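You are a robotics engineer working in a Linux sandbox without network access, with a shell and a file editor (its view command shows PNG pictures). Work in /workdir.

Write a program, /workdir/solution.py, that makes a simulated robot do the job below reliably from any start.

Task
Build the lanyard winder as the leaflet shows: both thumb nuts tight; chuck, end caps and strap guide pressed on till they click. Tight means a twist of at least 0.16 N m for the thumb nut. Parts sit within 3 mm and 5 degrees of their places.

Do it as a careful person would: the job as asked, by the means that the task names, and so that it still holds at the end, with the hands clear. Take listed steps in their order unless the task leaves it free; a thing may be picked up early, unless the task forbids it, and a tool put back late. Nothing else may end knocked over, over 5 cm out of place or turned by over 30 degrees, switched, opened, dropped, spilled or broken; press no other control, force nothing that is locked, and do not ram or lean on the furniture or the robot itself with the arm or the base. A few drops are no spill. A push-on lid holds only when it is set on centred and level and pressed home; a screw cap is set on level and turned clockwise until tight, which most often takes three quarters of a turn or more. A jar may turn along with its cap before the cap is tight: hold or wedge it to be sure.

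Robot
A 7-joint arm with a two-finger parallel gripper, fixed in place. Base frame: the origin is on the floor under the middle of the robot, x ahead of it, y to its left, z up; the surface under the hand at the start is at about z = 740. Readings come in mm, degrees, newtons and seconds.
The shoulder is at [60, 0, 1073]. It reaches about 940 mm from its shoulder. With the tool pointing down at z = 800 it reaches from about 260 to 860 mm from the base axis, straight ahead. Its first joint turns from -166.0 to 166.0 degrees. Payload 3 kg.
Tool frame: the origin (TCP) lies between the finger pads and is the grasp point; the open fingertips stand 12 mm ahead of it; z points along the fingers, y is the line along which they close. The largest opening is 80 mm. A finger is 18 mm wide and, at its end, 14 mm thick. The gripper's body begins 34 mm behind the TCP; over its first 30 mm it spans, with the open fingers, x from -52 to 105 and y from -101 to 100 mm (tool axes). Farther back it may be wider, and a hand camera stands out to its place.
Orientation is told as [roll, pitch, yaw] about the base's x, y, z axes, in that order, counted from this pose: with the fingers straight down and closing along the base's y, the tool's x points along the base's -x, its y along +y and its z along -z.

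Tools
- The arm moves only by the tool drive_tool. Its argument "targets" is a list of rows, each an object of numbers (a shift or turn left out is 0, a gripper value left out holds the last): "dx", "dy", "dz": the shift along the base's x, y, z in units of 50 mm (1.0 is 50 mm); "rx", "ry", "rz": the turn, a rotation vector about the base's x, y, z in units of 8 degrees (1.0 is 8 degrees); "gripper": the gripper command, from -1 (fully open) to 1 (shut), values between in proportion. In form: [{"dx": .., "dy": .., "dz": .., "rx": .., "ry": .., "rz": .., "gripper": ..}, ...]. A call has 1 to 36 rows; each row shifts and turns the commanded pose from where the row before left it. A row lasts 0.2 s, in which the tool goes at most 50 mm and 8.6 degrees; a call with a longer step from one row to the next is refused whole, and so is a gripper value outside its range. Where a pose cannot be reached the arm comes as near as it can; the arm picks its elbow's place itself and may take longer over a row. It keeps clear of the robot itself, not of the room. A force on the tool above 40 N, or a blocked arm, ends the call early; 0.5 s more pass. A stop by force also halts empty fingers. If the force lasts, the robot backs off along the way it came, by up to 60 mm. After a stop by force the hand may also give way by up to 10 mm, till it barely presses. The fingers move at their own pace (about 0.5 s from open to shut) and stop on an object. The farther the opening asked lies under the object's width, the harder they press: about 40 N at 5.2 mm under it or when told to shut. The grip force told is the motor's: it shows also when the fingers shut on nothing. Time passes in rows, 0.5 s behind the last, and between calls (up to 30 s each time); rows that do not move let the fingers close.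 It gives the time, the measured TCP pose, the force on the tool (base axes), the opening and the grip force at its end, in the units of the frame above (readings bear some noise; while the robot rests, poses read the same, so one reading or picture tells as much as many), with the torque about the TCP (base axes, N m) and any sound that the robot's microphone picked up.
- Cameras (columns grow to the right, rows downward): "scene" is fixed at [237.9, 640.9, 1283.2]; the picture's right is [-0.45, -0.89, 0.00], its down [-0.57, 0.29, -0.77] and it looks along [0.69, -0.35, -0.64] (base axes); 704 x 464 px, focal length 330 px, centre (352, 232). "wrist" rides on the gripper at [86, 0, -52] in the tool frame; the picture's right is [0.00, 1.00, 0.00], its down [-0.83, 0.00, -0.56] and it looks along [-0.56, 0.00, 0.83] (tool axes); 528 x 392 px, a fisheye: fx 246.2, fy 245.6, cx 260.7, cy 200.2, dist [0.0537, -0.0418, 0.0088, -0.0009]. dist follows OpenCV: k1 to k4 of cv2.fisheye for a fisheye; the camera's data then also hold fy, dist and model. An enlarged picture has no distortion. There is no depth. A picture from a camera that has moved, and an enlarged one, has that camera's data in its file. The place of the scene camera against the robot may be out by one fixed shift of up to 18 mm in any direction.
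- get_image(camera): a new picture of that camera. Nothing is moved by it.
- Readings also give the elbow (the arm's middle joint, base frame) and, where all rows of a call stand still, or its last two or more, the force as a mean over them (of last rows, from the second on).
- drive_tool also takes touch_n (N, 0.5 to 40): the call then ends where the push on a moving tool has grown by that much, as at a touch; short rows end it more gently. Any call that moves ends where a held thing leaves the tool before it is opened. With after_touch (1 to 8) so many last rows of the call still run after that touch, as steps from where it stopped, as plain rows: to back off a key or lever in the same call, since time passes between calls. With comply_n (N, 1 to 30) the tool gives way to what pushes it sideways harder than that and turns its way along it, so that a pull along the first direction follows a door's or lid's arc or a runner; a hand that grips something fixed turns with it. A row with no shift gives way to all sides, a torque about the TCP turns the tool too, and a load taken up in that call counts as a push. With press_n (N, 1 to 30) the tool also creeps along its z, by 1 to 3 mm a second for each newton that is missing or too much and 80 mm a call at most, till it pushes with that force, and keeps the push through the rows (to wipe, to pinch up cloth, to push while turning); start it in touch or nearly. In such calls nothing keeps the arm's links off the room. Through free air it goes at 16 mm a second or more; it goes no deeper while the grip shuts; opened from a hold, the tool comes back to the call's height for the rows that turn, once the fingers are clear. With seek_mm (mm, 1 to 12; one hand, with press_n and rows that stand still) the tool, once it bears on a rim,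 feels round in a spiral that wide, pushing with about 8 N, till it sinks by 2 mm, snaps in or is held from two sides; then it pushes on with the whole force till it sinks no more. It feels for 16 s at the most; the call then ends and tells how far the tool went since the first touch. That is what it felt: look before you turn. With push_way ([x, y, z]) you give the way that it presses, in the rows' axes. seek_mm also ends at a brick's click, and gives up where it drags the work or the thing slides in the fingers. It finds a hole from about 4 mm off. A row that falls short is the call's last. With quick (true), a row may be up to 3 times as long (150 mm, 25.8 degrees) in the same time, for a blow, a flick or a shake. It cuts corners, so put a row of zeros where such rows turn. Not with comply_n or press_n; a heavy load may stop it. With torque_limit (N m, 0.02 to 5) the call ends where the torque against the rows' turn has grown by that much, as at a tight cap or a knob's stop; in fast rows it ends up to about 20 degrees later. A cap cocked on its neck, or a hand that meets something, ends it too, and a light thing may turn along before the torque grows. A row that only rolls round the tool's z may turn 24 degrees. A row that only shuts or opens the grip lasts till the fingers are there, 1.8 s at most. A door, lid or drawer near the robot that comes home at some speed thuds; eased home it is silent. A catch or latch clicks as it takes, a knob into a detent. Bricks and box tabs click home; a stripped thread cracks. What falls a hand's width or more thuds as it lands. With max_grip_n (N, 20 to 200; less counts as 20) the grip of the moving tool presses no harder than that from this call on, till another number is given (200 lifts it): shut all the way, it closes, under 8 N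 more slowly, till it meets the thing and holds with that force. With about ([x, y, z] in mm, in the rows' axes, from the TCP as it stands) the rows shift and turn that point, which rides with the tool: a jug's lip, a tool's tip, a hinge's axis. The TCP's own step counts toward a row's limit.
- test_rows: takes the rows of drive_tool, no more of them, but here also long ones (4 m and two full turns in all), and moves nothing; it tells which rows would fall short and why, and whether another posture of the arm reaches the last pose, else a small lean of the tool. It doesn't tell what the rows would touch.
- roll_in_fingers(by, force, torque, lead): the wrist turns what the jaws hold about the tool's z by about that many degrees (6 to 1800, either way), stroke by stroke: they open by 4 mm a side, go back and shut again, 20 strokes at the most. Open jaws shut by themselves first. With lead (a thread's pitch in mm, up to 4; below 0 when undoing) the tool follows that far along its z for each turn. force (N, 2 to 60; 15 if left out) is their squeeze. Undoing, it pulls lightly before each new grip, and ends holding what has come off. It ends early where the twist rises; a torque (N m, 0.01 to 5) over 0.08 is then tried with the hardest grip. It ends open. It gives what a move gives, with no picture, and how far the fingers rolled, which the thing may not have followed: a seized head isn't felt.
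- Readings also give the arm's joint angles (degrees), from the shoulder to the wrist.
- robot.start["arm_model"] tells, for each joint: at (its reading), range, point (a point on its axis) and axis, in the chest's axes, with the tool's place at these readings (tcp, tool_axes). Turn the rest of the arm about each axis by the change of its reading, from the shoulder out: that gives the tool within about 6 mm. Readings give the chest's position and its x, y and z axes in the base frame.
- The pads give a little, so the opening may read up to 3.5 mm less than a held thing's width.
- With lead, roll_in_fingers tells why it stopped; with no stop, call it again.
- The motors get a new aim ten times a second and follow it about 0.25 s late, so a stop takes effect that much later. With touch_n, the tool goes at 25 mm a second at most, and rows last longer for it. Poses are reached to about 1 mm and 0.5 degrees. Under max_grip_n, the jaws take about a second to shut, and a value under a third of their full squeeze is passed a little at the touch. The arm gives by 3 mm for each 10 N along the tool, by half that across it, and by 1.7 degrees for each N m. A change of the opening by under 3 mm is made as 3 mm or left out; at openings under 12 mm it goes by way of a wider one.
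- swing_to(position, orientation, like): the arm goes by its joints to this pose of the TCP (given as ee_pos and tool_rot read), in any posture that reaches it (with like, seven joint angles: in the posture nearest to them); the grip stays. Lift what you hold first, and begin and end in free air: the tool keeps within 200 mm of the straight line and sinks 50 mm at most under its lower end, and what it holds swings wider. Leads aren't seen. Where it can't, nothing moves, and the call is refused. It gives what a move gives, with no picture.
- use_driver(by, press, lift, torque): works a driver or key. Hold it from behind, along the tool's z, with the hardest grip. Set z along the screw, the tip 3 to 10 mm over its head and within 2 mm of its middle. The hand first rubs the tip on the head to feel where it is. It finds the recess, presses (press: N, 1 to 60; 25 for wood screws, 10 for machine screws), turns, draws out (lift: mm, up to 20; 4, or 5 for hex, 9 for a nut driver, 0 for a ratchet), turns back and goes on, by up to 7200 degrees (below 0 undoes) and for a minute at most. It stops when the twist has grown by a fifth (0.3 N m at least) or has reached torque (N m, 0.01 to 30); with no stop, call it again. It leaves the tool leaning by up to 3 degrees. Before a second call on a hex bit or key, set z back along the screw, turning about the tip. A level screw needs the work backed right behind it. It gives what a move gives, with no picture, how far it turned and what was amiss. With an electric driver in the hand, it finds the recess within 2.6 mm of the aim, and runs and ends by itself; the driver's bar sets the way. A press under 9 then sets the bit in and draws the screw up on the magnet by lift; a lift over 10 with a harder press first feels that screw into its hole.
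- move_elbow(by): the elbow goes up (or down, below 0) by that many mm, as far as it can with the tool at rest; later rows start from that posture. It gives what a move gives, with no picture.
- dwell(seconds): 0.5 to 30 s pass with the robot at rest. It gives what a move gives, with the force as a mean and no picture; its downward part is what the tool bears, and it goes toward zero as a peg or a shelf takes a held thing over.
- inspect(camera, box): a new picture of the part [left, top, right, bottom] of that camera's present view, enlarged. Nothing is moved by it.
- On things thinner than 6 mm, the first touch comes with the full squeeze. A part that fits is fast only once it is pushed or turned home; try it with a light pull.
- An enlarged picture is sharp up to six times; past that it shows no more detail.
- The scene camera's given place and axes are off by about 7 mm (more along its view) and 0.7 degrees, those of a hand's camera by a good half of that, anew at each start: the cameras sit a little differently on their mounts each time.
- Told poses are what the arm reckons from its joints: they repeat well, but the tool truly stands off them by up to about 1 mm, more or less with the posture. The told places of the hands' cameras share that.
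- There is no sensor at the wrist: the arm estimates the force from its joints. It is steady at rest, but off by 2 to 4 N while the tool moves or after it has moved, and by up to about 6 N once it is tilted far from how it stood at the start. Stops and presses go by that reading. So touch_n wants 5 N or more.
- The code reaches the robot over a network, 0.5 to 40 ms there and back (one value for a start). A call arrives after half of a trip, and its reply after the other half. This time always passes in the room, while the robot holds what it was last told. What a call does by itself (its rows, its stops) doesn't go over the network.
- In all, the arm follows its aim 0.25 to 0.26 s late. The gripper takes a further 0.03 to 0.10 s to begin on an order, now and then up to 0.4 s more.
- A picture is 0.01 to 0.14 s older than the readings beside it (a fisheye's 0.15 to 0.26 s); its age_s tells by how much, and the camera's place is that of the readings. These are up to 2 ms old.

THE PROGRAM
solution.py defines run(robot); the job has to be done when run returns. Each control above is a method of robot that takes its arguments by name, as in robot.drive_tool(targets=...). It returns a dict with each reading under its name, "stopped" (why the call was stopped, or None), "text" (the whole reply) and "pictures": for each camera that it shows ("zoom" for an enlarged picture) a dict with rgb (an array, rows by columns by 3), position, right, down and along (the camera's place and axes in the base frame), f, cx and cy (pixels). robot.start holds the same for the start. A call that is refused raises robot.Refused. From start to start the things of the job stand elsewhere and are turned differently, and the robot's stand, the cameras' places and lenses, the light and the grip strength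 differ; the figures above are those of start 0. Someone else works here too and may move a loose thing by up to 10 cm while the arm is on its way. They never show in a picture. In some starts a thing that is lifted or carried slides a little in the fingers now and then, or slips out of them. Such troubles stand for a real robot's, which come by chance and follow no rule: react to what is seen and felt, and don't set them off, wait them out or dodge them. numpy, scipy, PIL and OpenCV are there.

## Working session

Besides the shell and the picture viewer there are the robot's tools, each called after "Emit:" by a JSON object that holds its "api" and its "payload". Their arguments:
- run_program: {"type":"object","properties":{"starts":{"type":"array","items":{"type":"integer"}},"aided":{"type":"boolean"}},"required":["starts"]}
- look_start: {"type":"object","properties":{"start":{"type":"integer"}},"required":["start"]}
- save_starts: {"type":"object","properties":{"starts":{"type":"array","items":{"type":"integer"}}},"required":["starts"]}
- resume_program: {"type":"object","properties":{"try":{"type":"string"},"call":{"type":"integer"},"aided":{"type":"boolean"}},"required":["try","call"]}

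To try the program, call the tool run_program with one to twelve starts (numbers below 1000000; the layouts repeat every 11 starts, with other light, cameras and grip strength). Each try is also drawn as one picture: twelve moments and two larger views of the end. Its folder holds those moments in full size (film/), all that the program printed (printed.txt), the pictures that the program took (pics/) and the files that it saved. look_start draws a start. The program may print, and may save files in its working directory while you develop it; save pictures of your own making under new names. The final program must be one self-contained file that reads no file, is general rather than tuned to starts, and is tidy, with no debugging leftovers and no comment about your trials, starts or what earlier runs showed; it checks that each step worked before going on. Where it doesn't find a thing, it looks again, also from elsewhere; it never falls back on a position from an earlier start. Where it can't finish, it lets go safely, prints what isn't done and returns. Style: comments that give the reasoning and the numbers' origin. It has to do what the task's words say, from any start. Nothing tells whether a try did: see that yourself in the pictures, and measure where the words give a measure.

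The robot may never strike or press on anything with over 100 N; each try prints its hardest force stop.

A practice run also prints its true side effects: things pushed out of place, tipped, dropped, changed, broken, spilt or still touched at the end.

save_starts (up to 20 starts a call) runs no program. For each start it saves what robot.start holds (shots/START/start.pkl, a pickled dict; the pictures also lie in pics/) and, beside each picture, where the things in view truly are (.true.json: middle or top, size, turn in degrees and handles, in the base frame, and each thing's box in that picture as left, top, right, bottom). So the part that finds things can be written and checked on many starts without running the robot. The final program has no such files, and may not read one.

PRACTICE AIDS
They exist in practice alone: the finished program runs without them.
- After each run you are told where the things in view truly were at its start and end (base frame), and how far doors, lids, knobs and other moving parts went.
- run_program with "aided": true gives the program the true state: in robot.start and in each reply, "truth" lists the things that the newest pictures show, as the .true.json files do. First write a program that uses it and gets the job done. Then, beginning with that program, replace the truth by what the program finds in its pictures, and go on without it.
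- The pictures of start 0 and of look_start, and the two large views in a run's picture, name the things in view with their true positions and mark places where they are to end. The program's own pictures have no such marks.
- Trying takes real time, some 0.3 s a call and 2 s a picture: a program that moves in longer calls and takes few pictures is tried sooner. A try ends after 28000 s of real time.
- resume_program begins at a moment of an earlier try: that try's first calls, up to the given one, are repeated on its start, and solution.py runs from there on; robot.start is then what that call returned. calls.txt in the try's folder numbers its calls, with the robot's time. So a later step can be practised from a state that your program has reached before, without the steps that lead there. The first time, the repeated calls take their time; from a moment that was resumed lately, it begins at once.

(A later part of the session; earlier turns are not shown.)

```bash
cd /workdir && cp -r src src_v5 && grep -v '^  #' runs/035_start114/log.txt | awk '/white gear on/{f=1} f' | cut -c1-260 | head -70; cat dev/lib.py; cat dev/inj.py
```

```text
===== white gear on gear post 2 real 316 cpu 35
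take_in [('blue gear', [573.0, 553.0, 756.0], 0, np.float64(1.13)), ('white gear', [581.0, 412.0, 752.0], 0, np.float64(1.09))]
pick white gear [580.52 411.92 751.62] lean 5 cost 7 
picked True [579.62 411.78 751.71]
== state held4 call 369
PRINT INJECT white gear [-112.  -10.  106.] row 7 of 12
== state drop4 call 372
PRINT white gear on gear post 2: the white gear left the fingers
winder_in 0.75 [-0.01  0.24 -0.13]
take_in [('end cap', [762.0, 17.0, 747.0], 0, np.float64(1.3)), ('white gear', [615.0, 315.0, 757.0], 134, np.float64(0.75))]
take_in [('end cap', [762.0, 17.0, 747.0], 0, np.float64(1.34))]
take_in [('thumb nut', [783.0, -165.0, 747.0], 0, np.float64(1.22)), ('end cap', [744.0, -104.0, 747.0], 0, np.float64(1.19)), ('white gear', [617.0, 313.0, 757.0], 134, np.float64(0.97))]
find_askew white gear [615.3 131.2 753.6] (array([613.06, 312.74, 766.47]), 117)
===== white gear on gear post 2 real 350 cpu 48
winder_in 0.80 [-0.19 -0.46 -0.06]
see_mounted uvz [-32.02  -0.41  31.19] tilt 0.0 yaw -0.1 above 6.25 agree 0.08
winder_in 0.82 [ 0.14 -0.27 -0.37]
see_mounted uvz [-31.74  -0.17  24.01] tilt 0.0 yaw -1.7 above -0.63 agree 0.09
winder_in 0.81 [ 0.06 -0.3  -0.15]
see_mounted uvz [-31.68  -0.32  23.85] tilt 0.0 yaw -0.6 above -0.99 agree 0.06
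pick white gear [613.06 312.74 766.47] lean 42 cost 14 drop
picked True [613.06 312.74 766.47]
see_held 0.045795110101567636 shift [-0.15 -0.18 -0.18] turn [ 2.78 -0.16  0.25]
take_in [('white gear', [445.0, 344.0, 757.0], 134, np.float64(0.79))]
pick white gear [445.27 343.92 757.22] lean 33 cost 36 drop
PRINT white gear on gear post 2: the white gear is no longer where it was seen
take_in []
take_in [('white gear', [444.0, 348.0, 752.0], 0, np.float64(0.81))]
take_in [('white gear', [451.0, 342.0, 752.0], 0, np.float64(0.78))]
find_askew white gear [442.  340.5 739.6] None
===== white gear on gear post 2 real 417 cpu 64
winder_in 0.80 [ 0.09 -0.51 -0.28]
see_mounted uvz [-31.73  -0.47  30.96] tilt 0.0 yaw -6.3 above 6.24 agree 0.10
winder_in 0.82 [-0.25 -0.69  0.03]
see_mounted uvz [-32.09  -0.54  24.53] tilt 0.0 yaw -0.6 above -0.50 agree 0.08
winder_in 0.82 [ 0.03 -0.07 -0.31]
see_mounted uvz [-31.75  -0.03  23.81] tilt 0.0 yaw -0.6 above -0.88 agree 0.05
take_in []
take_in [('white gear', [448.0, 346.0, 752.0], 0, np.float64(0.79))]
take_in [('blue gear', [574.0, 553.0, 756.0], 0, np.float64(1.08)), ('white gear', [444.0, 348.0, 752.0], 0, np.float64(0.84))]
take_in [('blue gear', [574.0, 554.0, 756.0], 0, np.float64(1.16)), ('white gear', [450.0, 342.0, 752.0], 0, np.float64(0.8))]
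find_askew white gear [450.63 341.69 751.63] None
take_in []
take_in [('blue gear', [573.0, 553.0, 756.0], 0, np.float64(1.07)), ('white gear', [446.0, 339.0, 752.0], 0, np.float64(0.77))]
take_in []
take_in [('blue gear', [574.0, 553.0, 756.0], 0, np.float64(1.19))]
take_in [('thumb nut', [495.0, -74.0, 747.0], 0, np.float64(1.27))]
take_in [('thumb nut', [496.0, -74.0, 747.0], 0, np.float64(1.3)), ('chuck', [471.0, -294.0, 752.0], 108, np.float64(1.26)), ('roller', [642.0, -195.0, 754.0], 0, np.float64(1.08)), ('roller', [590.0, -214.0, 754.0], 0, np.float64(1.08))]
take_in [('chuck', [472.0, -294.0, 752.0], 108, np.float64(1.29)), ('thumb nut', [665.0, -434.0, 747.0], 0, np.float64(1.28)), ('end cap', [562.0, -411.0, 747.0], 0, np.float64(1.27))]
take_in [('end cap', [561.0, -410.0, 747.0], 0, np.float64(1.4)), ('thumb nut', [665.0, -434.0, 747.0], 0, np.float64(1.31)), ('roller', [642.0, -195.0, 754.0], 0, np.float64(1.19)), ('strap guide', [698.0, -365.0, 750.0], 90, np.float64(1.15))]
take_in [('end cap', [763.0, 17.0, 747.0], 0, np.float64(1.35)), ('end cap', [745.0, -104.0, 747.0], 0, np.float64(1.34)), ('roller', [589.0, -213.0, 754.0], 0, np.float64(1.32)), ('strap guide', [699.0, -366.0, 750.0], 90, np.float64(1.29)), ('roller', [642.0
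take_in [('end cap', [762.0, 17.0, 747.0], 0, np.float64(1.34)), ('end cap', [744.0, -104.0, 747.0], 0, np.float64(1.33))]
take_in []
take_in [('blue gear', [573.0, 553.0, 756.0], 0, np.float64(1.06))]
take_in [('end cap', [762.0, 16.0, 747.0], 0, np.float64(1.29))]
take_in []
take_in [('end cap', [762.0, 17.0, 747.0], 0, np.float64(1.26))]
find_askew white gear [620.53 169.51 739.53] None
take_in [('end cap', [745.0, -104.0, 747.0], 0, np.float64(1.32)), ('end cap', [763.0, 17.0, 747.0], 0, np.float64(1.31)), ('thumb nut', [495.0, -73.0, 747.0], 0, np.float64(1.25)), ('roller', [785.0, -167.0, 754.0], 0, np.float64(1.21)), ('roller', [642.0, -1
take_in [('end cap', [744.0, -104.0, 747.0], 0, np.float64(1.34)), ('end cap', [762.0, 17.0, 747.0], 0, np.float64(1.29)), ('roller', [588.0, -213.0, 754.0], 0, np.float64(1.29)), ('thumb nut', [495.0, -73.0, 747.0], 0, np.float64(1.27)), ('roller', [641.0, -1
take_in [('end cap', [763.0, 17.0, 747.0], 0, np.float64(1.34)), ('end cap', [745.0, -104.0, 747.0], 0, np.float64(1.28)), ('thumb nut', [495.0, -73.0, 747.0], 0, np.float64(1.26)), ('roller', [589.0, -213.0, 754.0], 0, np.float64(1.17)), ('roller', [785.0, -1
find_askew white gear [620.01 -50.49 739.67] None
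take_in [('blue gear', [573.0, 553.0, 756.0], 0, np.float64(1.07)), ('white gear', [443.0, 341.0, 752.0], 180, np.float64(0.99))]
take_in []
take_in []
take_in [('thumb nut', [495.0, -73.0, 747.0], 0, np.float64(1.27))]
take_in [('thumb nut', [496.0, -73.0, 747.0], 0, np.float64(1.29)), ('chuck', [471.0, -294.0, 752.0], 108, np.float64(1.28)), ('roller', [642.0, -195.0, 754.0], 0, np.float64(1.08)), ('roller', [590.0, -214.0, 754.0], 0, np.float64(1.07))]
take_in [('end cap', [562.0, -410.0, 747.0], 0, np.float64(1.29)), ('thumb nut', [666.0, -434.0, 747.0], 0, np.float64(1.26)), ('chuck', [472.0, -294.0, 752.0], 108, np.float64(1.25)), ('roller', [590.0, -213.0, 754.0], 0, np.float64(1.1))]
take_in [('end cap', [561.0, -410.0, 747.0], 0, np.float64(1.47)), ('thumb nut', [665.0, -433.0, 747.0], 0, np.float64(1.28)), ('strap guide', [698.0, -365.0, 750.0], 90, np.float64(1.22))]
take_in [('end cap', [763.0, 17.0, 747.0], 0, np.float64(1.31)), ('end cap', [745.0, -104.0, 747.0], 0, np.float64(1.3)), ('strap guide', [698.0, -365.0, 750.0], 90, np.float64(1.26)), ('roller', [642.0, -195.0, 754.0], 0, np.float64(1.21)), ('roller', [589.0,
import glob,pickle,json,time,sys
import numpy as np,cv2
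for f in sorted(glob.glob('/workdir/src/*.py')): exec(compile(open(f).read(),f,'exec'))
np.set_printoptions(precision=2,suppress=True,linewidth=160)
def survey(S): return pickle.load(open(f'/workdir/runs/008_start{S}/survey.pkl','rb'))
def truth(S):
    out=[]
    for n in ('scene','wrist'):
        for t in json.load(open(f'/workdir/shots/{S%11}/pics/000_{n}.true.json'))['things']:
            if not any(o['name']==t['name'] and o['centre']==t['centre'] for o in out): out.append(t)
    return out
def draw(view,items,scale=1,col=(255,0,255),im=None):
    if im is None: im=cv2.resize(view.rgb[...,::-1].copy(),None,fx=scale,fy=scale,interpolation=cv2.INTER_CUBIC)
    for solids,pose in items:
        o=Outline(view,solids,pose,spacing=4)
        for u,v in view.project(apply(pose,o.points))*scale: 
            if 0<=int(v)<im.shape[0] and 0<=int(u)<im.shape[1]: im[int(v),int(u)]=col
    return im
def sheet(ims,cols,out,rot=True):
    h=max(i.shape[0] for i in ims);w=max(i.shape[1] for i in ims); rows=(len(ims)+cols-1)//cols
    M=np.zeros((h*rows,w*cols,3),np.uint8)
    for k,i in enumerate(ims):
        if rot: i=i[::-1,::-1]
        M[k//cols*h:k//cols*h+i.shape[0],k%cols*w:k%cols*w+i.shape[1]]=i
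    cv2.imwrite('/workdir/v/'+out+'.png',M)
NAMES={'brass bush':BUSH,'crank wheel':CRANK,'white gear':WHITE,'blue gear':BLUE,'thumb nut':NUT,'card chuck':CHUCK,'guide roller':ROLLER,'end cap':CAP,'strap guide':GUIDE}
def truth_parts(things):
    out=[]
    for t in things:
        if t['name'] in NAMES:
            k=NAMES[t['name']]; out.append((k,shift(*t['centre'])@turn(z=t['yaw'])@turn(y=t['tilt'])@shift(*-k.middle)))
    return out
def scene_of(S):
    cal=pickle.load(open('/workdir/dev/cal.pkl','rb')); M,P=cal[S]
    sc=Scene(np.array([60,0,1073.])); sc.plate=P; sc.leaflet=pickle.load(open('/workdir/dev/leaf.pkl','rb'))[S]
    sc.ends=[P@shift(615,0,0),P@turn(z=180)@shift(615,0,0)]
    return sc,M
def load(f):
    st=pickle.load(open(f,'rb')); sc=Scene(st['shoulder']); P=lambda p: Part(KINDS[p[0]],p[1],p[2])
    sc.plate,sc.leaflet,sc.tint,sc.ends=st['plate'],st['leaflet'],st['tint'],st['ends']
    sc.mounted,sc.loose=[P(p) for p in st['mounted']],[P(p) for p in st['loose']]
    sc.winder+=[s.placed(*t.post,t.foot) for t in STEPS[:len(sc.mounted)] for s in t.kind.solids]
    v=View(st['picture'],st['mount'],st['opening']) if 'picture' in st else None
    return sc,v,st['held'] and P(st['held']),st
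def bright(im): return np.clip(im*(170/max(np.percentile(im,70),40)),0,255).astype(np.uint8)
# drops every part once near the plate; nuts are not tightened
import random
RNG = random.Random(); ARMED = [False]; ZONE = 30
_travel = Job.travel
def travel(self, goal):
    if not (self.held and ARMED[0] and self.scene.off_plate(goal[:3, 3]) < 0): return _travel(self, goal)
    ARMED[0] = False; arm = self.arm
    poses, at = [], arm.aim
    for end, step in route(self.scene, arm.pose, goal, self.boxes()):
        poses += glide(at, end, arm.shoulder, step); at = end
    near = [k for k, p in enumerate(poses) if self.scene.off_plate(p[:3, 3]) < ZONE and k > 1]
    k = RNG.choice(near); poses += [goal] * 3
    first = max(k - 6, 0)
    if first: arm.drive(poses[:first])
    batch = poses[first:k + 2]
    rows = [dict(zip(('dx', 'dy', 'dz', 'rx', 'ry', 'rz'), map(float, np.r_[difference(*pair)] / [50, 50, 50, 8, 8, 8]))) for pair in zip([arm.aim] + batch, batch)]
    rows[-3]['gripper'] = 1 - min(self.width + 5, 80) / 40
    arm.note(arm.robot.drive_tool(targets=rows), batch[-1]); arm.grip(0)
    print('INJECT', self.held.kind.name, apply(inverse(self.scene.plate) @ poses[k] @ self.held.pose, (0, 0, 0)).round(), 'row %d of %d' % (k, len(poses) - 3))
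    keep(self, 'drop%d' % len(self.scene.mounted))
    self.check_hold()
Job.travel = travel
def tighten(self, step, pose, above):
    arm = self.arm
    step.foot += above; step.rise -= above
    return True
Job.tighten = tighten
def steps(job, first=0, last=16):
    for i, step in list(enumerate(STEPS))[first:last]:
        ARMED[0] = True; t = job.arm.reply['clock']
        try:
            job.persist(step.name, lambda: job.fit(step)); print('OK', step.name, '%.0f s' % (job.arm.reply['clock'] - t))
        except Exception as e:
            print('FAILED', step.name, e if isinstance(e, Unfinished) else traceback.format_exc())
            job.look_at(apply(job.scene.plate, (*step.post, 20)), 150); overlay(VIEW[0], [], 'FAILED')
            job.scene.mounted.append(Part(step.kind, job.scene.plate @ shift(*step.post, step.foot)))
_persist = Job.persist
def run(robot):
    job = begin(robot); RNG.seed(int(abs(robot.start['ee_pos'][0]) * 10))
    job.survey()
    steps(job)
TRIES = 5
```

```bash
cd /workdir && cat src/50_finding.py
```

```text
# ---------------------------------------------------------------- finding things


def from_above(view, image, frame, xs, ys, z):
    """An image as it would look from straight above if all it shows lay at height z in `frame`."""
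    x, y = np.meshgrid(xs, ys)
    pixels = view.project(apply(frame, np.dstack([x, y, np.full_like(x, z)]))).astype(np.float32) - 0.5
    return cv2.remap(image, pixels[..., 0], pixels[..., 1], cv2.INTER_LINEAR), view.inside(pixels)


def find_plate(view, table):
    """The plate's rough pose, as the green oblong of its size, and the share of it that is green."""
    xs, ys = np.arange(-200.0, 1100, 4), np.arange(-1000.0, 1000, 4)
    rgb, seen = from_above(view, view.rgb, np.eye(4), xs, ys, table + PLATE_TOP)
    rgb = rgb.astype(np.float32) + 8
    green = np.log(rgb[..., 1] / rgb[..., 0])
    # Its green-to-red ratio is some 0.4 over the table's in the shade, and half that under a sheen.
    green = np.clip((green - np.median(green[seen & (rgb.sum(2) > 150)]) - 0.08) / 0.14, 0, 1)
    green *= seen & (rgb[..., 1] > 0.9 * rgb[..., 2])
    grid = np.dstack(np.meshgrid(np.arange(-224.0, 225, 4), np.arange(-224.0, 225, 4)))
    best = (-1.0,)
    for yaw in range(0, 180, 2):
        outside = (abs(grid @ turn(z=yaw)[:2, :2]) - PLATE_HALF).max(-1)
        body, border = outside < 0, (outside >= 0) & (outside < 25)
        match = cv2.filter2D(np.float32(green), -1, np.float32(body / body.sum() - border / border.sum()),
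                             borderType=cv2.BORDER_CONSTANT)
        row, column = np.unravel_index(match.argmax(), match.shape)
        best = max(best, (match[row, column], xs[column], ys[row], yaw))
    return shift(best[1], best[2], table) @ turn(z=best[3]), best[0]


def fit_plate(view, solids, rough):
    """The plate's pose, with its ends the right way round, from a picture of all of it; and its agreement."""
    ranges = [(24, 3), (24, 3), None, None, None, (6, 1)]
    trials = [search_pose(view, solids, rough @ turn(z=yaw), ranges) for yaw in (0, 180)]
    return max((fit_pose([view], solids, trial[0], (10, 10, 6, 0, 0, 2)) for trial in trials), key=lambda fit: fit[1])


def calibrate(views, plate):
    """The camera's true mount and the plate's pose, from views of the plate from several sides."""
    def mount_at(x):
        return TOLD_MOUNT @ shift(*x[:3]) @ turn(*x[3:6])

    def outlines_at(x):
        for view in views:
            view.camera = view.tool @ mount_at(x)
        return [Outline(view, PLATE, nudged(plate, x[6:])) for view in views]

    # The camera is said to be off by some 4 mm, more along its view, and half a degree.
    x = fit_edges(outlines_at, lambda x: [inverse(view.tool @ mount_at(x)) @ nudged(plate, x[6:]) for view in views],
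                  (4, 4, 7, 0.5, 0.5, 0.5, 5, 5, 3, 0.03, 0.03, 1), (14, 12, 9, 6, 4, 3, 2.5, 2.5))
    plate = nudged(plate, x[6:])
    return mount_at(x), plate, np.mean([outline.agreement([plate])[0] for outline in outlines_at(x)])


def silhouette(view, clouds):
    """The pixels that these clouds of points span, each cloud taken as convex."""
    mask = np.zeros(view.rgb.shape[:2], np.uint8)
    for cloud in clouds:
        local = apply(inverse(view.camera), cloud)
        local = local[local[:, 2] > 8]
        if len(local) > 2:
            cv2.fillConvexPoly(mask, cv2.convexHull(view.pixels(local).astype(np.int32)), 1)
    return mask > 0


def grown(mask, pixels):
    return cv2.dilate(mask.astype(np.uint8), np.ones((2 * pixels + 1,) * 2)) > 0


class Sighting:
    """The colours in an enlarged picture, and the loose parts that they point to."""

    def __init__(self, view, scene, held=None):
        self.view, self.scene, self.colours = view, scene, {}
        self.held = [(held.kind.solids, view.tool @ held.pose)] if held else []
        columns, rows = np.meshgrid(*(np.arange(n) + 0.5 for n in view.rgb.shape[1::-1]))
        rays = np.dstack([(np.dstack([columns, rows]) - view.centre) / view.focal, np.ones_like(rows)])
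        rays = rays @ view.camera[:3, :3].T
        self.ground = view.camera[:3, 3] + rays * ((scene.table - view.camera[2, 3])
                                                   / np.minimum(rays[..., 2], -1e-3))[..., None]
        shapes = [(finger_solids(view.opening), view.tool), (PLATE[1:], scene.plate), *self.held]
        shapes += [(part.kind.solids, part.pose) for part in scene.mounted]
        hidden = silhouette(view, [apply(pose, solid.hull()) for solids, pose in shapes for solid in solids]
                            + [apply(scene.leaflet, LEAFLET_CLOUD)])
        # The table is some 800 mm deep, with the plate in its middle.
        self.open = (~grown(hidden, 2) & (scene.within_ends(self.ground) > 5)
                     & (abs(apply(inverse(scene.plate), self.ground)[..., 1]) < 400))
        self.bare = self.open & (scene.off_plate(self.ground) > 16)
        # Ratios of red and blue to green, taken against the table's, withstand shadows and colour casts.
        logs = np.log(cv2.GaussianBlur(view.rgb.astype(np.float32), (0, 0), 1.2) + 8)
        self.light, self.tints = logs.mean(2), logs[..., ::2] - logs[..., 1:2]
        if scene.tint is None or self.bare.mean() > 0.4:
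            scene.tint = np.median(self.tints[self.bare], 0)
        self.tints = self.tints - scene.tint

    def coloured(self, kind):
        """The pixels whose colour lies near the stretch from this kind's palest to its deepest."""
        if kind not in self.colours:
            off, span = self.tints - kind.tint[0], np.subtract(kind.tint[1], kind.tint[0])
            # The plate's green is like the strap guide's palest.
            share = np.clip(off @ span / (span @ span), 0.3 * ~self.bare * (kind is GUIDE), 1)
            self.colours[kind] = np.linalg.norm(off - share[..., None] * span, axis=2) < kind.tint[2]
        return self.colours[kind]

    def covered(self, kind, pose):
        return silhouette(self.view, [apply(pose, hull) for hull in kind.hulls])

    def colour_match(self, kind, pose):
        """How much better the kind's colour fills an outline than the ring round it; less if too light or dark."""
        shape = self.covered(kind, pose)
        filled = shape & self.open & self.coloured(kind)
        if filled.sum() < 12 or (shape & self.open).sum() < 0.35 * shape.sum():
            return 0.0
        width = max(2, round(0.15 * math.sqrt(shape.sum())))
        ring = grown(shape, 3 * width) & ~grown(shape, width) & self.open
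        table = self.light[ring & self.bare] if (ring & self.bare).sum() > 50 else self.light[self.bare]
        light = np.percentile(self.light[filled], 80) - np.median(table) if table.size else np.mean(kind.light)
        match = filled.sum() / (shape & self.open).sum() - (ring & self.coloured(kind)).sum() / (ring.sum() + 1)
        return match * max(0.0, 1 - abs(light - np.clip(light, *kind.light)) / 0.3)

    def shows(self, part):
        """Whether the part, if it is still there, must be seen."""
        inside = self.view.inside(self.view.project(apply(part.pose, part.kind.hull)), 6).all()
        return inside and self.open[self.covered(part.kind, part.pose)].mean() > 0.9

    def candidates(self, kind, taken):
        """The middles of the patches that have this kind's colour and about its size."""
        seen = self.ground[self.open]
        xs, ys = (np.arange(seen[:, k].min() - 20, seen[:, k].max() + 20, 1.5) for k in (0, 1))
        patches, _ = from_above(self.view, np.float32(self.coloured(kind) & self.open & ~taken), np.eye(4), xs, ys,
                                self.scene.table + min(kind.height / 2, 12))
        size = 2 * round(kind.radius / 1.5) + 1
        fill = cv2.GaussianBlur(cv2.blur(patches, (size, size)), (0, 0), 2)
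        fill -= cv2.blur(patches, (3 * size, 3 * size))
        peaks = np.argwhere((fill == cv2.dilate(fill, np.ones((size, size)))) & (fill > 0.16))
        peaks = sorted(peaks, key=lambda peak: -fill[tuple(peak)])[:8]
        return [np.array([xs[column], ys[row], 0.0]) for row, column in peaks]

    def identify(self, kind, point):
        """The likeliest way in which a part of this kind rests near a point, by edges and colour; or None.

        A part in plain view scores 1.1 to 1.4 of the 1.5 possible; under 0.75 the match may be chance.
        """
        best = None
        for pose, edges, handicap in attitudes(self.view, self.scene, kind, point, 6 + 0.2 * kind.radius, self.held):
            colour = self.colour_match(kind, pose)
            score = edges + 0.5 * colour - handicap
            if edges > 0.35 and colour > 0.05 and score > (best.score if best else 0.75):
                best = Part(kind, pose, score)
            if best and best.score > 1.15:
                break
        return best

    def parts(self):
        """All loose parts in the picture; the larger kinds claim their pixels first."""
        found, taken = [], np.zeros_like(self.open)
        wanted = self.scene.unmounted()
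        for kind in [kind for kind in KINDS if kind in wanted and self.open.any()]:
            points = self.candidates(kind, taken)
            # A glint can rob brass of its colour, so the places where parts were last seen are tried too.
            points += [part.middle for part in self.scene.loose if part.kind is kind and self.shows(part)
                       and all(math.dist(part.middle[:2], point[:2]) > 6 for point in points)]
            for point in points:
                part = self.identify(kind, point)
                if part:
                    found.append(part)
                    if part.score > 1.1 or kind is CRANK:
                        taken |= grown(self.covered(kind, part.pose), 2)
        # Of two finds that share their place, or most of their pixels, only the better is real.
        parts, taken = [], np.zeros_like(self.open)
        for part in sorted(found, key=lambda part: -part.score):
            shape = self.covered(part.kind, part.pose)
            if (part.kind in wanted and taken[shape].mean() < 0.5
                    and all(np.linalg.norm(other.middle - part.middle) > 15 for other in parts)):
                parts.append(part)
                wanted.remove(part.kind)
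                taken |= shape
        return parts


def spin_gear(view, kind, pose, others, anew=True):
    """A gear's pose turned about its axis till the crank's handle (if sought `anew`) and then the teeth fit."""
    others = [(kind.solids[:1], pose), *others]
    if kind is CRANK and anew:
        pose = max((search_pose(view, [HANDLE], pose @ turn(z=yaw), [None] * 5 + [(15, 1)], others, axes=pose, blur=1)
                    for yaw in range(0, 360, 30)), key=lambda trial: trial[1])[0]
    pitch = 360 / kind.teeth.count
    return search_pose(view, [kind.teeth], pose, [None] * 5 + [(pitch / 2, pitch / 40)], others, axes=pose, blur=1)[0]


def locate(view, kind, poses, slack, swing, others):
    """A resting part's pose within `slack` mm and `swing` degrees of one of some poses, and its agreement."""
    solids = kind.solids[:1] if kind.teeth else kind.solids
    pixel = np.linalg.norm(view.camera[:3, 3] - poses[0][:3, 3]) / view.focal[0]
    # Teeth run across the rim and would blot it out in a blurred picture, so gears are searched finely.
    step = max(2 * pixel, slack / (20 if kind.teeth else 7))
    turns = (swing, min(np.degrees(step / kind.radius), swing / 3)) if swing else None
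    trials = [search_pose(view, solids, pose, [(slack, step), (slack, step), None, None, None, turns],
                          others, kind.middle, blur=round(0.6 * step / pixel)) for pose in poses]
    pose = max(trials, key=lambda trial: trial[1])[0]
    pose, edges = fit_pose([view], solids, pose, (3, 3, 0.4, 0, 0, 5 * bool(swing)), others, kind.middle,
                           reaches=np.geomspace(max(1.5 * step / pixel, 4), 2.5, 5))
    if kind.teeth:
        pose = spin_gear(view, kind, pose, others)
        edges = max(edges, Outline(view, kind.shapes, pose, others).agreement([pose])[0])
    return pose, edges


def attitudes(view, scene, kind, point, slack, others=()):
    """For a part standing, lying and on its head near a point: its best pose, the agreement and a handicap."""
    place = scene.surface_under(point)
    others = [*others] + [(scene.winder, scene.plate)] * bool(scene.off_plate(point) < 120)
    for tilt in kind.tilts:
        if tilt == kind.lying:
            period = 360 / (1 + kind.either_way)
        else:
            period = 0 if kind.teeth else kind.period
        poses = [kind.resting(place, yaw, tilt) for yaw in np.arange(0, period or 1, 30)]
        # An unusual attitude has to fit clearly better; a gear on its head shows few edges to be judged by.
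        usual = kind.lying if kind in (CHUCK, GUIDE) else 0
        handicap = (0.08 + 0.15 * (tilt == 180 and bool(kind.teeth))) * (tilt != usual)
        yield *locate(view, kind, poses, slack, 15 * bool(period), others), handicap


def colour_spots(views, scene, kind, spot):
    """The points in space near a spot where the pictures agree on a patch of this kind's colour and size."""
    xs, ys = (spot[k] + np.arange(-180.0, 181, 3) for k in (0, 1))
    zs, votes = scene.table + np.arange(6.0, 80, 3), 0
    things = [([solid], scene.plate) for solid in PLATE[1:]]
    things += [(part.kind.solids, part.pose) for part in scene.mounted + scene.loose]
    for view in views:
        colour = Sighting(view, scene).coloured(kind)
        patches = colour & ~silhouette(view, [apply(scene.leaflet, LEAFLET_CLOUD)])
        # Known things of a like colour are blotted out.
        for solids, pose in [*things, (finger_solids(view.opening), view.tool)]:
            shape = silhouette(view, [apply(pose, solid.hull()) for solid in solids])
            if (colour & shape).sum() > 0.4 * shape.sum():
                patches &= ~grown(shape, 2)
        size = 2 * round(0.9 * kind.radius * view.focal[0] / np.linalg.norm(view.camera[:3, 3] - spot)) + 1
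        fill = cv2.blur(np.float32(patches), (size, size)) - cv2.blur(np.float32(patches), (3 * size, 3 * size))
        fill = cv2.GaussianBlur(fill, (0, 0), size / 8)
        votes += np.array([from_above(view, fill, np.eye(4), xs, ys, z)[0] for z in zs]) / len(views)
    peaks = np.argwhere((votes == maximum_filter(votes, 9)) & (votes > 0.15))
    return [np.array([xs[i], ys[j], zs[k]]) for k, j, i in sorted(peaks, key=lambda peak: -votes[tuple(peak)])[:5]]


def find_askew(views, scene, kind, spot):
    """A part near a spot in any attitude and at any height, from pictures from several sides; or None."""
    solids = kind.solids[:1] if kind.teeth else kind.solids
    centre, others = solids[0].cloud().mean(0) if kind.teeth else kind.middle, [(scene.winder, scene.plate)]
    pitch, slack = 10 if kind is CRANK else 20, 4 + kind.radius / 4
    turns = [turn(z=yaw) @ turn(y=tilt) @ turn(z=spin) @ shift(*-centre)
             for tilt in range(0, 61 if kind is CRANK else 91 if kind.either_way else 181, pitch)
             for yaw in np.linspace(0, 360, round(360 / pitch * math.sin(math.radians(tilt))) + 1, endpoint=False)
             for spin in (np.arange(0, kind.period, 22.5) if kind in (CHUCK, GUIDE) else [0])]

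    def rough(point, pose):
        """Each picture may shift the part sideways by itself; the shifts are then averaged."""
        trials = [search_pose(view, solids, shift(*point) @ pose, [(slack, slack / 5)] * 2 + [None] * 4,
                              axes=view.camera, blur=round(slack / 5)) for view in views]
        return sum(trial[1] for trial in trials), moved_to(pose, np.mean([trial[0][:3, 3] for trial in trials], 0))

    for point in colour_spots(views, scene, kind, spot):
        guesses = sorted((rough(point, pose) for pose in turns), key=lambda guess: -guess[0])[:8]
        fits = [fit_pose(views, solids, pose, (4, 4, 4, 10, 10, 10), others, centre, reaches=(9, 7, 5, 4, 3, 2.5, 2.5))
                for _, pose in guesses]
        pose, edges = max(fits, key=lambda fit: fit[1])
        part = Part(kind, spin_gear(views[0], kind, pose, others) if kind.teeth else pose, 1.0, askew=True)
        if edges > 0.42 and part.bottom > scene.table - 3 and all(
                np.linalg.norm(other.middle - part.middle) > 9 for other in scene.mounted + scene.loose):
            return part
    return None


def winder_in(view, scene, post, others):
    """The plate's pose as one picture near a post shows it, and its agreement.

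    Measuring a part against this pose cancels the arm's and the camera's errors there.
    """
    guess = search_pose(view, scene.winder, scene.plate, [(3.5, 0.5)] * 2 + [None] * 4, others, blur=3)[0]
    return fit_pose([view], scene.winder, guess, (1.5, 1.5, 0.7, 0, 0, 0.15), others, (*post, 40))


def seen_on_post(view, scene, step):
    """The pose of the step's part somewhere on its post, its height over its seat, and its agreement."""
    kind = step.kind
    plate = winder_in(view, scene, step.post, [(kind.solids, scene.plate @ shift(*step.post, step.foot))])[0]
    seat, others = plate @ shift(*step.post, step.foot), [(scene.winder, plate)]
    shapes = kind.solids[:1] if kind.teeth else kind.solids
    turns = (kind.period / 2, 3) if kind in (CHUCK, GUIDE) else None
    ranges = [None, None, (step.rise / 2 + 1, 0.5), None, None, turns]
    pose = search_pose(view, shapes, shift(z=step.rise / 2) @ seat, ranges, others, blur=3)[0]
    pose, agreement = fit_pose([view], shapes, pose, (0.3, 0.3, 1, 0, 0, 3 * bool(turns)), others)
    pose = spin_gear(view, kind, pose, others) if kind.teeth else pose
    return pose, pose[2, 3] - seat[2, 3], agreement
```

View /workdir/runs/035_start114/o422_trouble.png

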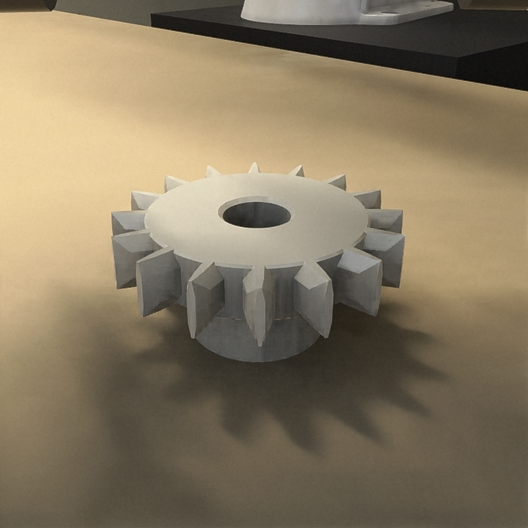

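```bash
cd /workdir && cat src/20_shapes.py
```

```text
# ---------------------------------------------------------------- shapes
# All sizes were measured on enlarged pictures of the kit, from several sides.


def line(a, b, spacing):
    """Points along a straight edge and its direction at each."""
    length = np.linalg.norm(b - a)
    count = int(np.clip(length / spacing, 2, 40))
    return a + np.outer((np.arange(count) + 0.5) / count, b - a), np.tile((b - a) / length, (count, 1))


class Solid:
    """A turned body, or with `longer` a block, given by (height, radius or half width) pairs.

    `longer` is how much more a block's half length along y is than its half width. `mouth` is the
    radius of a hole in the top face and `socket` that of one in the bottom face. The rims at the
    `soft` entries are too rounded or hidden to be looked for.
    """

    def __init__(self, profile, at=(0, 0), longer=None, mouth=0.0, socket=0.0, soft=()):
        self.z, self.r = np.array(profile, float).T
        self.at = np.array([at[0], at[1], 0.0])
        self.longer, self.mouth, self.socket, self.soft = longer, mouth, socket, soft

    def placed(self, x, y, z):
        solid = copy.copy(self)
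        solid.at, solid.z = self.at + (x, y, 0), self.z + z
        return solid

    def across(self, points):
        x, y = points[..., 0] - self.at[0], points[..., 1] - self.at[1]
        if self.longer is None:
            return np.hypot(x, y)
        return np.maximum(abs(x), abs(y) - self.longer)

    def contains(self, points, skin=0.15):
        z = points[..., 2]
        radius = np.interp(z, self.z + np.arange(len(self.z)) * 1e-6, self.r)
        return (z > self.z[0] + skin) & (z < self.z[-1] - skin) & (self.across(points) < radius - skin)

    def rim(self, z, r, count):
        if self.longer is None:
            a = np.arange(count) * 2 * np.pi / count
            return np.c_[r * np.cos(a), r * np.sin(a), np.full(count, z)] + self.at
        return np.array([[i * r, j * (r + self.longer), z] for i, j in ((1, 1), (-1, 1), (-1, -1), (1, -1))]) + self.at

    def hull(self):
        return np.vstack([self.rim(z, r, 24) for z, r in zip(self.z, self.r)])

    def cloud(self):
        """Points on its surface, at most 10 mm apart, to keep the hand away from."""
        levels = [(z, r) for z, r in zip(self.z, self.r)]
        levels += [(z, np.interp(z, self.z, self.r)) for z in np.arange(self.z[0] + 10, self.z[-1] - 4, 10)]
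        rims = [self.rim(z, r, int(8 + r)) for z, r in levels]
        if self.longer is not None:
            rims += [line(rim[j - 1], rim[j], 8)[0] for rim in rims for j in range(4)]
        return np.vstack(rims)

    def edges(self, eye, spacing):
        """Points and directions along the rims and, as seen from `eye`, the flanks."""
        pieces = [(np.zeros((0, 3)), np.zeros((0, 3)))]

        def circle(z, r):
            ring = self.rim(z, r, int(np.clip(6.3 * r / spacing, 12, 90)))
            return ring, np.cross([0, 0, 1 / r], ring - self.at)

        for i, (z, r) in enumerate(zip(self.z, self.r)):
            flank = i > 0 and z - self.z[i - 1] > 1.9 and r == self.r[i - 1]
            if self.longer is None:
                if i not in self.soft:
                    pieces.append(circle(z, r))
                sight = eye - self.at
                if flank and np.hypot(*sight[:2]) > r:
                    spread = math.acos(r / np.hypot(*sight[:2]))
                    for a in math.atan2(sight[1], sight[0]) + np.array([-spread, spread]):
                        foot = self.at + [r * math.cos(a), r * math.sin(a), self.z[i - 1]]
                        pieces.append(line(foot, foot + [0, 0, z - self.z[i - 1]], spacing))
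            else:
                corners = self.rim(z, r, 4)
                for j in range(4):
                    if i not in self.soft:
                        pieces.append(line(corners[j], corners[j - 1], spacing))
                    if flank:
                        pieces.append(line(corners[j], corners[j] - [0, 0, z - self.z[i - 1]], spacing))
        pieces += [circle(z, r) for z, r in ((self.z[-1], self.mouth), (self.z[0], self.socket)) if r]
        return np.vstack([p[0] for p in pieces]), np.vstack([p[1] for p in pieces])


class Lines:
    """Straight edges, given by their ends, that hide nothing."""

    def __init__(self, ends):
        self.ends = np.array(ends, float)
        self.at = self.ends.mean((0, 1))

    def contains(self, points):
        return np.zeros(points.shape[:-1], bool)

    def edges(self, eye, spacing):
        pieces = [line(a, b, spacing) for a, b in self.ends]
        return np.vstack([p[0] for p in pieces]), np.vstack([p[1] for p in pieces])


class Teeth(Lines):
    """A gear's teeth, 10 mm high, the first along x. Each has a ridge, eaves 3 mm lower and a narrow tip."""

    def __init__(self, count, root, tip):
        tooth = np.array([[(root, 0, 10), (tip, 0, 10)], [(tip, 0, 1), (tip, 0, 9)],
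                          [(root, 2.3, 7), (tip, 0.6, 8)], [(root, -2.3, 7), (tip, -0.6, 8)]])
        super().__init__(np.vstack([apply(turn(z=360 * k / count), tooth) for k in range(count)]))
        self.count = count

    def hull(self):
        return self.ends[1::4].reshape(-1, 3)

    def cloud(self):
        return self.ends[:, 1]


# The base plate's frame: x along it from the crank's end, y toward the leaflet, z up from the table.
PLATE_HALF = (174.5, 64.5)
PLATE_TOP = 14.0
GEAR_POSTS = [(-110.4, 0.0), (-31.8, 0.0), (13.9, 0.0)]
ROLLER_POSTS = [(77.0, -30.0), (101.0, 28.0), (125.0, -30.0)]
GUIDE_POST = (152.9, 28.0)
PLATE = (
    [Solid([(0, PLATE_HALF[0]), (PLATE_TOP, PLATE_HALF[0])], longer=PLATE_HALF[1] - PLATE_HALF[0], soft=(0,))]
    + [Solid([(14, 6), (48.3, 6), (49.5, 4), (60.8, 4), (61.8, 3)], at, soft=(0, 2, 3)) for at in GEAR_POSTS[:2]]
    + [Solid([(14, 6), (47, 6), (49, 4)], GEAR_POSTS[2], soft=(0,))]
    + [Solid([(14, 7), (71.5, 7), (72, 4), (108.8, 4), (110, 2.85)], at, soft=(0, 2)) for at in ROLLER_POSTS]
    + [Solid([(14, 7.8), (60, 7.8), (60, 5), (67.8, 5), (70, 3.6)], GUIDE_POST, longer=0, soft=(0,))])

PLATE_CLOUD = np.vstack([solid.cloud() for solid in PLATE[1:]] + [
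    [(x, y, PLATE_TOP) for x in np.linspace(-175, 175, 36) for y in np.linspace(-65, 65, 14)]])

# The leaflet's frame: x along its lower edge from the middle, y toward its back. It is 420 x 300 mm, leans
# back by 28.6 degrees on a foot as deep as it leans, and is ruled into 4 x 3 fields under its title.
LEAFLET_FACE = shift(z=2) @ turn(x=-28.6)
LEAFLET_RULES = Lines(apply(
    LEAFLET_FACE, [[(x, 0, 6), (x, 0, 270)] for x in (-210, -202, -101, 0, 101, 202, 210)]
    + [[(-202, 0, z), (202, 0, z)] for z in (-1, 7, 95, 183, 271)]))
LEAFLET_CLOUD = np.vstack([
    apply(LEAFLET_FACE, [(x, 3, z) for x in np.linspace(-208, 208, 43) for z in np.linspace(0, 300, 31)]),
    [(x, y, -1) for x in (-208, 208) for y in np.linspace(5, 165, 17)]])
TABLE_END = Lines([[(0, -280, 0), (0, 0, 0)], [(0, 0, 0), (0, 280, 0)]])


class Kind:
    """A kind of part. Its frame has z up along its axis from its foot, as it sits on the winder.

    `tint` is its colour against the table's (see `Sighting`) as (palest, deepest, tolerance), and `light`
    the range of its top's log lightness against the table's; both were read off pictures. `period` is the
    turn about z after which it looks the same (0 if round), `lying` the tilt at which it rests on its side;
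    `either_way` tells that it has no top and bottom.
    """

    def __init__(self, name, solids, tint, light=(-9, 9), teeth=None, period=0.0, lying=90.0, either_way=False):
        self.name, self.solids, self.teeth, self.tint, self.light = name, solids, teeth, tint, light
        self.period, self.lying, self.either_way = period, lying, either_way
        self.tilts = (0, lying, 180)[:3 - either_way] if lying else (0,)
        self.shapes = solids + [teeth] * bool(teeth)
        self.hulls = [shape.hull() for shape in self.shapes]
        self.cloud = np.vstack([shape.cloud() for shape in self.shapes])
        self.hull = np.vstack(self.hulls)
        self.height = self.hull[:, 2].max()
        self.radius = np.hypot(*self.hull[:, :2].T).max()
        self.middle = np.array([0, 0, self.height / 2])

    def resting(self, place, yaw, tilt=0.0):
        """Its pose with its middle straight over `place`, a point of the surface that bears it."""
        pose = turn(z=yaw) @ turn(y=tilt) @ shift(*-self.middle)
        return shift(*place) @ shift(z=-apply(pose, self.hull)[:, 2].min()) @ pose


def wheel(root, *spigot):
    """A gear without its teeth: the disc, the hub and whatever stands on the hub."""
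    return Solid([(0, root), (10, root), (10, 12.9), (24, 12.9), *spigot], mouth=6.3, socket=6.3, soft=(0,))


GREY = ((-0.06, 0.125), (-0.14, 0.28), 0.055)
HANDLE = Solid([(10, 4.8), (17, 4.8), (20, 6.2), (48, 6.2), (50, 4.2)], (-43, 0), soft=(1, 2, 3))
BUSH = Kind('brass bush', [Solid([(0, 10.85), (11, 10.85)], mouth=7.0, socket=7.0)],
            ((0.03, -0.26), (0.27, -1.2), 0.14), either_way=True)
CRANK = Kind('crank wheel', [wheel(50.2), HANDLE], ((0.28, -0.02), (0.72, -1.0), 0.12),
             teeth=Teeth(36, 50.2, 56.5), period=360, lying=None)
WHITE = Kind('white gear', [wheel(20.3)], ((-0.05, 0.095), (-0.11, 0.2), 0.045), (0.0, 9),
             teeth=Teeth(16, 20.3, 26.5), period=360 / 16, lying=134)
BLUE = Kind('blue gear', [wheel(17.4, (24, 8.8), (32, 8.8))], ((-0.19, 0.41), (-0.75, 0.82), 0.12),
            teeth=Teeth(14, 17.4, 23.5), period=360 / 14, lying=124)
NUT = Kind('thumb nut', [Solid([(0, 11), (3, 11), (3, 14.6), (14.6, 14.6), (15, 14.2)], mouth=5.1, socket=5.1,
                               soft=(1, 4))], GREY, (-9, -0.35))
CHUCK = Kind('chuck', [Solid([(0, 13), (21, 13)], socket=9.5), Solid([(21, 6.1), (42, 6.1)], longer=28.7)],
             ((0.04, -0.5), (0.17, -1.7), 0.11), period=180, lying=108)
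ROLLER = Kind('roller', [Solid([(0, 13.5), (2.5, 13.5), (2.5, 11), (25.5, 11), (25.5, 13.5), (28, 13.5)],
                               mouth=5.2, socket=5.2)], GREY, (-0.4, 0.2), either_way=True)
CAP = Kind('end cap', [Solid([(0, 8), (12, 8), (14, 6)], socket=4.8)], ((0.46, -0.01), (0.95, 0.02), 0.17))
GUIDE = Kind('strap guide', [Solid([(0, 10), (15, 10)], longer=0)] + [
    Solid([(15, 3.4), (42, 3.4)], (6.2 * i, 6.2 * j), longer=0, soft=(0,)) for i in (-1, 1) for j in (-1, 1)],
    ((-0.42, 0.11), (-1.3, 0.21), 0.11), period=90)
KINDS = [CRANK, CHUCK, WHITE, BLUE, GUIDE, ROLLER, NUT, BUSH, CAP]  # From large to small.
```

```bash
cd /workdir && cat src/30_vision.py; ls runs/035_start114/v4*_z.pkl | head -40 | tr '\n' ' '
```

```text
# ---------------------------------------------------------------- fitting shapes to pictures

# Where the readings put the hand's camera in the tool frame (columns: right, down, along).
TOLD_MOUNT = np.array([[0, -0.8271, -0.5621, 86.7], [1, 0, 0, 0], [0, -0.5621, 0.8271, -53.0], [0, 0, 0, 1]])


class View:
    """One picture of the hand's camera, with the tool's pose at that moment."""

    def __init__(self, picture, mount, opening):
        axes = np.array([picture['right'], picture['down'], picture['along']], float).T
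        told = shift(*picture['position'])
        told[:3, :3] = Rotation.from_matrix(axes).as_matrix()
        self.tool = told @ inverse(TOLD_MOUNT)
        self.camera = self.tool @ mount
        self.opening = opening
        self.rgb = picture['rgb']
        self.focal = np.array([picture['f'], picture.get('fy', picture['f'])])
        self.centre = np.array([picture['cx'], picture['cy']])
        self.fisheye = picture.get('dist') if picture.get('model') == 'fisheye' else None
        # The square root evens out the grain between light and dark areas.
        self.tone = cv2.GaussianBlur(np.sqrt(self.rgb.astype(np.float32) + 8) * 16, (0, 0), 0.8)
        self.fields = {}

    def pixels(self, local):
        """Where points given in the camera's frame appear."""
        if self.fisheye is None:
            return local[..., :2] / np.maximum(local[..., 2:], 1e-6) * self.focal + self.centre
        off = np.maximum(np.linalg.norm(local[..., :2], axis=-1, keepdims=True), 1e-9)
        angle = np.arctan2(off, local[..., 2:])
        bent = angle * (1 + sum(k * angle ** (2 * i + 2) for i, k in enumerate(self.fisheye)))
        return local[..., :2] / off * bent * self.focal + self.centre

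    def project(self, points):
        return self.pixels(apply(inverse(self.camera), points))

    def inside(self, pixels, border=4):
        return np.all((pixels > border) & (pixels < np.array(self.rgb.shape[1::-1]) - border), axis=-1)

    def edge_field(self, blur):
        """Each pixel's edge direction as a doubled angle; its length nears 1 on any clear edge."""
        if blur not in self.fields:
            gx, gy = (cv2.Sobel(self.tone, cv2.CV_32F, *d, scale=0.125) for d in ((1, 0), (0, 1)))
            xx, yy, xy = (gx * gx).sum(2), (gy * gy).sum(2), (gx * gy).sum(2)
            field = np.dstack([xx - yy, 2 * xy]) / (xx + yy + 6.0)[..., None]
            self.fields[blur] = cv2.GaussianBlur(field, (0, 0), blur) if blur else field
        return self.fields[blur]

    def find_edges(self, pixels, normals, reach):
        """For each pixel the nearest clear edge along its normal, and how far to trust it."""
        steps = np.arange(-reach - 1, reach + 1.01, 0.5)
        track = pixels[:, None] + normals[:, None] * steps[None, :, None] - 0.5
        tones = np.stack([map_coordinates(self.tone[..., c], [track[..., 1], track[..., 0]], order=1, mode='nearest')
                          for c in range(3)], -1)
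        slope = np.linalg.norm(tones[:, 2:] - tones[:, :-2], axis=2)
        mid, steps = slope[:, 1:-1], steps[2:-2]
        merit = np.minimum(mid, 12) * (mid >= slope[:, 2:]) * (mid >= slope[:, :-2]) * np.exp(-(steps / reach) ** 2)
        best, row = merit.argmax(1), np.arange(len(pixels))
        before, peak, after = (slope[row, best + k] for k in range(3))
        offset = steps[best] + np.clip(0.25 * (before - after) / np.minimum(before - 2 * peak + after, -1e-6), -1, 1)
        return pixels + normals * offset[:, None], np.minimum(peak / 8, 1) * (peak > 2.5) * (merit[row, best] > 0)


def finger_solids(opening):
    """The two fingers in the tool frame: pad and tip, then the part that widens toward the body."""
    pieces = ((-7, 12.2, 0, 15), (-20, -7, 8, 16), (-40, -20, 10, 18))
    return [Solid([(low, 9.5), (high, 9.5)], (0, side * (opening / 2 + inner + thick / 2)), longer=thick / 2 - 9.5)
            for side in (-1, 1) for low, high, inner, thick in pieces]


class Outline:
    """The edges of a shape that a view shows, given the shape's pose and what may hide it."""

    def __init__(self, view, solids, pose, others=(), spacing=5.0):
        self.view = view
        eye = apply(inverse(pose), view.camera[:3, 3])
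        millimetres = np.linalg.norm(eye - solids[0].at) / view.focal[0]
        parts = [solid.edges(eye, spacing * millimetres) for solid in solids]
        points, ways = (np.vstack([part[k] for part in parts]) for k in (0, 1))
        keep = view.inside(view.project(apply(pose, points)))
        points, ways = points[keep], ways[keep]
        # An edge point is hidden if its line of sight runs through a solid; near the point it is probed finely.
        sight = eye - points
        length = np.linalg.norm(sight, axis=1, keepdims=True)
        reach = np.minimum(np.r_[np.geomspace(0.3, 12, 16), np.arange(15, 330, 4)], length)
        rays = points[:, None] + (sight / length)[:, None] * reach[..., None]
        seen = np.ones(len(points), bool)
        for group, place in [(solids, pose), (finger_solids(view.opening), view.tool), *others]:
            local = apply(inverse(place) @ pose, rays)
            for solid in group:
                seen[seen] = ~solid.contains(local[seen]).any(1)
        self.points, self.ways = points[seen], ways[seen]

    def trace(self, to_camera):
        """Pixels and normals of the edges under one pose in the camera's frame, or under many."""
        spin, place = np.swapaxes(to_camera[..., :3, :3], -1, -2), to_camera[..., None, :3, 3]
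        pixels = self.view.pixels(self.points @ spin + place)
        along = self.view.pixels((self.points + 0.1 * self.ways) @ spin + place) - pixels
        along /= np.linalg.norm(along, axis=-1, keepdims=True) + 1e-12
        return pixels, np.stack([-along[..., 1], along[..., 0]], -1)

    def agreement(self, poses, blur=0.0):
        """How well the picture's edges run along the shape's: about 0 by chance, 1 at best."""
        field, scores = self.view.edge_field(blur), []
        if not len(self.points):
            return np.zeros(len(poses))
        for first in range(0, len(poses), 500):
            pixels, normals = self.trace(inverse(self.view.camera) @ np.array(poses[first:first + 500]))
            u = np.clip(pixels[..., 0].astype(int), 0, field.shape[1] - 1)
            v = np.clip(pixels[..., 1].astype(int), 0, field.shape[0] - 1)
            nx, ny, found = normals[..., 0], normals[..., 1], field[v, u]
            scores.append(((found[..., 0] * (nx * nx - ny * ny) + found[..., 1] * 2 * nx * ny)
                           * self.view.inside(pixels, 1)).mean(1))
        return np.concatenate(scores)


def fit_edges(outlines_at, to_camera, spread, reaches):
    """Robust least squares of edge distances over some unknowns that start at 0.

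    `outlines_at(x)` gives the outlines and `to_camera(x)` their poses in their cameras' frames;
    `spread` is how far each unknown is expected to be from 0, `reaches` the search widths in pixels.
    """
    spread = np.array(spread, float)
    x = np.zeros(len(spread))
    for round_, reach in enumerate(reaches):
        if round_ % 3 == 0:
            outlines = outlines_at(x)
        found = []
        for outline, pose in zip(outlines, to_camera(x)):
            pixels, normals = outline.trace(pose)
            found.append((normals, *outline.view.find_edges(pixels, normals, reach)))

        def misses(values):
            return np.concatenate([((o.trace(pose)[0] - edge) * normals).sum(1)
                                   for o, pose, (normals, edge, _) in zip(outlines, to_camera(values), found)])

        miss, trust = misses(x), np.concatenate([f[2] for f in found])
        slopes = np.array([(misses(x + 0.01 * unit) - miss) / 0.01 for unit in np.eye(len(x))]).T
        step = np.zeros(len(x))
        for _ in range(6):
            # Neighbouring edge points err together, so each counts as 2 pixels uncertain.
            weight = trust / 4 / (1 + ((miss + slopes @ step) / (reach / 4)) ** 2)
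            step = -np.linalg.solve(slopes.T @ (slopes * weight[:, None]) + np.diag(spread ** -2),
                                    slopes.T @ (weight * miss) + x / spread ** 2)
        x = x + step
    return x


def nudged(pose, x, pivot=(0, 0, 0), axes=np.eye(4)):
    """A pose shifted by x[:3] and turned by x[3:] about its point `pivot`, both along `axes`."""
    frame = moved_to(axes, apply(pose, pivot))
    return frame @ shift(*x[:3]) @ turn(*x[3:]) @ inverse(frame) @ pose


def fit_pose(views, solids, pose, spread, others=(), pivot=(0, 0, 0), axes=np.eye(4), reaches=(8, 6, 4, 3, 2.5)):
    """The pose near `pose` at which the shape's edges lie on the pictures', and their agreement.

    `spread` is how far the three shifts and the three turns may be off; `others` may hide the shape.
    """
    def at(x):
        return nudged(pose, x, pivot, axes)

    def outlines_at(x):
        return [Outline(view, solids, at(x), others) for view in views]

    best = fit_edges(outlines_at, lambda x: [inverse(view.camera) @ at(x) for view in views],
                     np.maximum(spread, 1e-4), reaches)
    return at(best), float(np.mean([o.agreement([at(best)])[0] for o in outlines_at(best)]))


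def search_pose(view, solids, pose, ranges, others=(), pivot=(0, 0, 0), axes=np.eye(4), blur=2.0):
    """The best pose on a grid, and its score; `ranges` gives (half width, step) for each unknown to search."""
    grids = [np.arange(-round(r[0] / r[1]), round(r[0] / r[1]) + 1) * r[1] if r else [0.0] for r in ranges]
    turned = np.array([nudged(pose, (0, 0, 0, *spin), pivot, axes) for spin in itertools.product(*grids[3:])])
    steps = np.array(list(itertools.product(*grids[:3]))) @ axes[:3, :3].T
    poses = np.repeat(turned, len(steps), 0)
    poses[:, :3, 3] += np.tile(steps, (len(turned), 1))
    scores = Outline(view, solids, pose, others, spacing=9.0).agreement(poses, blur)
    return poses[scores.argmax()], scores.max()
runs/035_start114/v409_z.pkl runs/035_start114/v417_z.pkl runs/035_start114/v422_z.pkl runs/035_start114/v427_z.pkl runs/035_start114/v430_z.pkl runs/035_start114/v433_z.pkl runs/035_start114/v436_z.pkl runs/035_start114/v439_z.pkl runs/035_start114/v442_z.pkl runs/035_start114/v445_z.pkl runs/035_start114/v448_z.pkl runs/035_start114/v451_z.pkl runs/035_start114/v454_z.pkl runs/035_start114/v457_z.pkl runs/035_start114/v460_z.pkl runs/035_start114/v463_z.pkl runs/035_start114/v466_z.pkl runs/035_start114/v469_z.pkl runs/035_start114/v472_z.pkl runs/035_start114/v475_z.pkl runs/035_start114/v478_z.pkl runs/035_start114/v481_z.pkl runs/035_start114/v484_z.pkl runs/035_start114/v487_z.pkl runs/035_start114/v490_z.pkl runs/035_start114/v493_z.pkl runs/035_start114/v496_z.pkl runs/035_start114/v499_z.pkl 
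```

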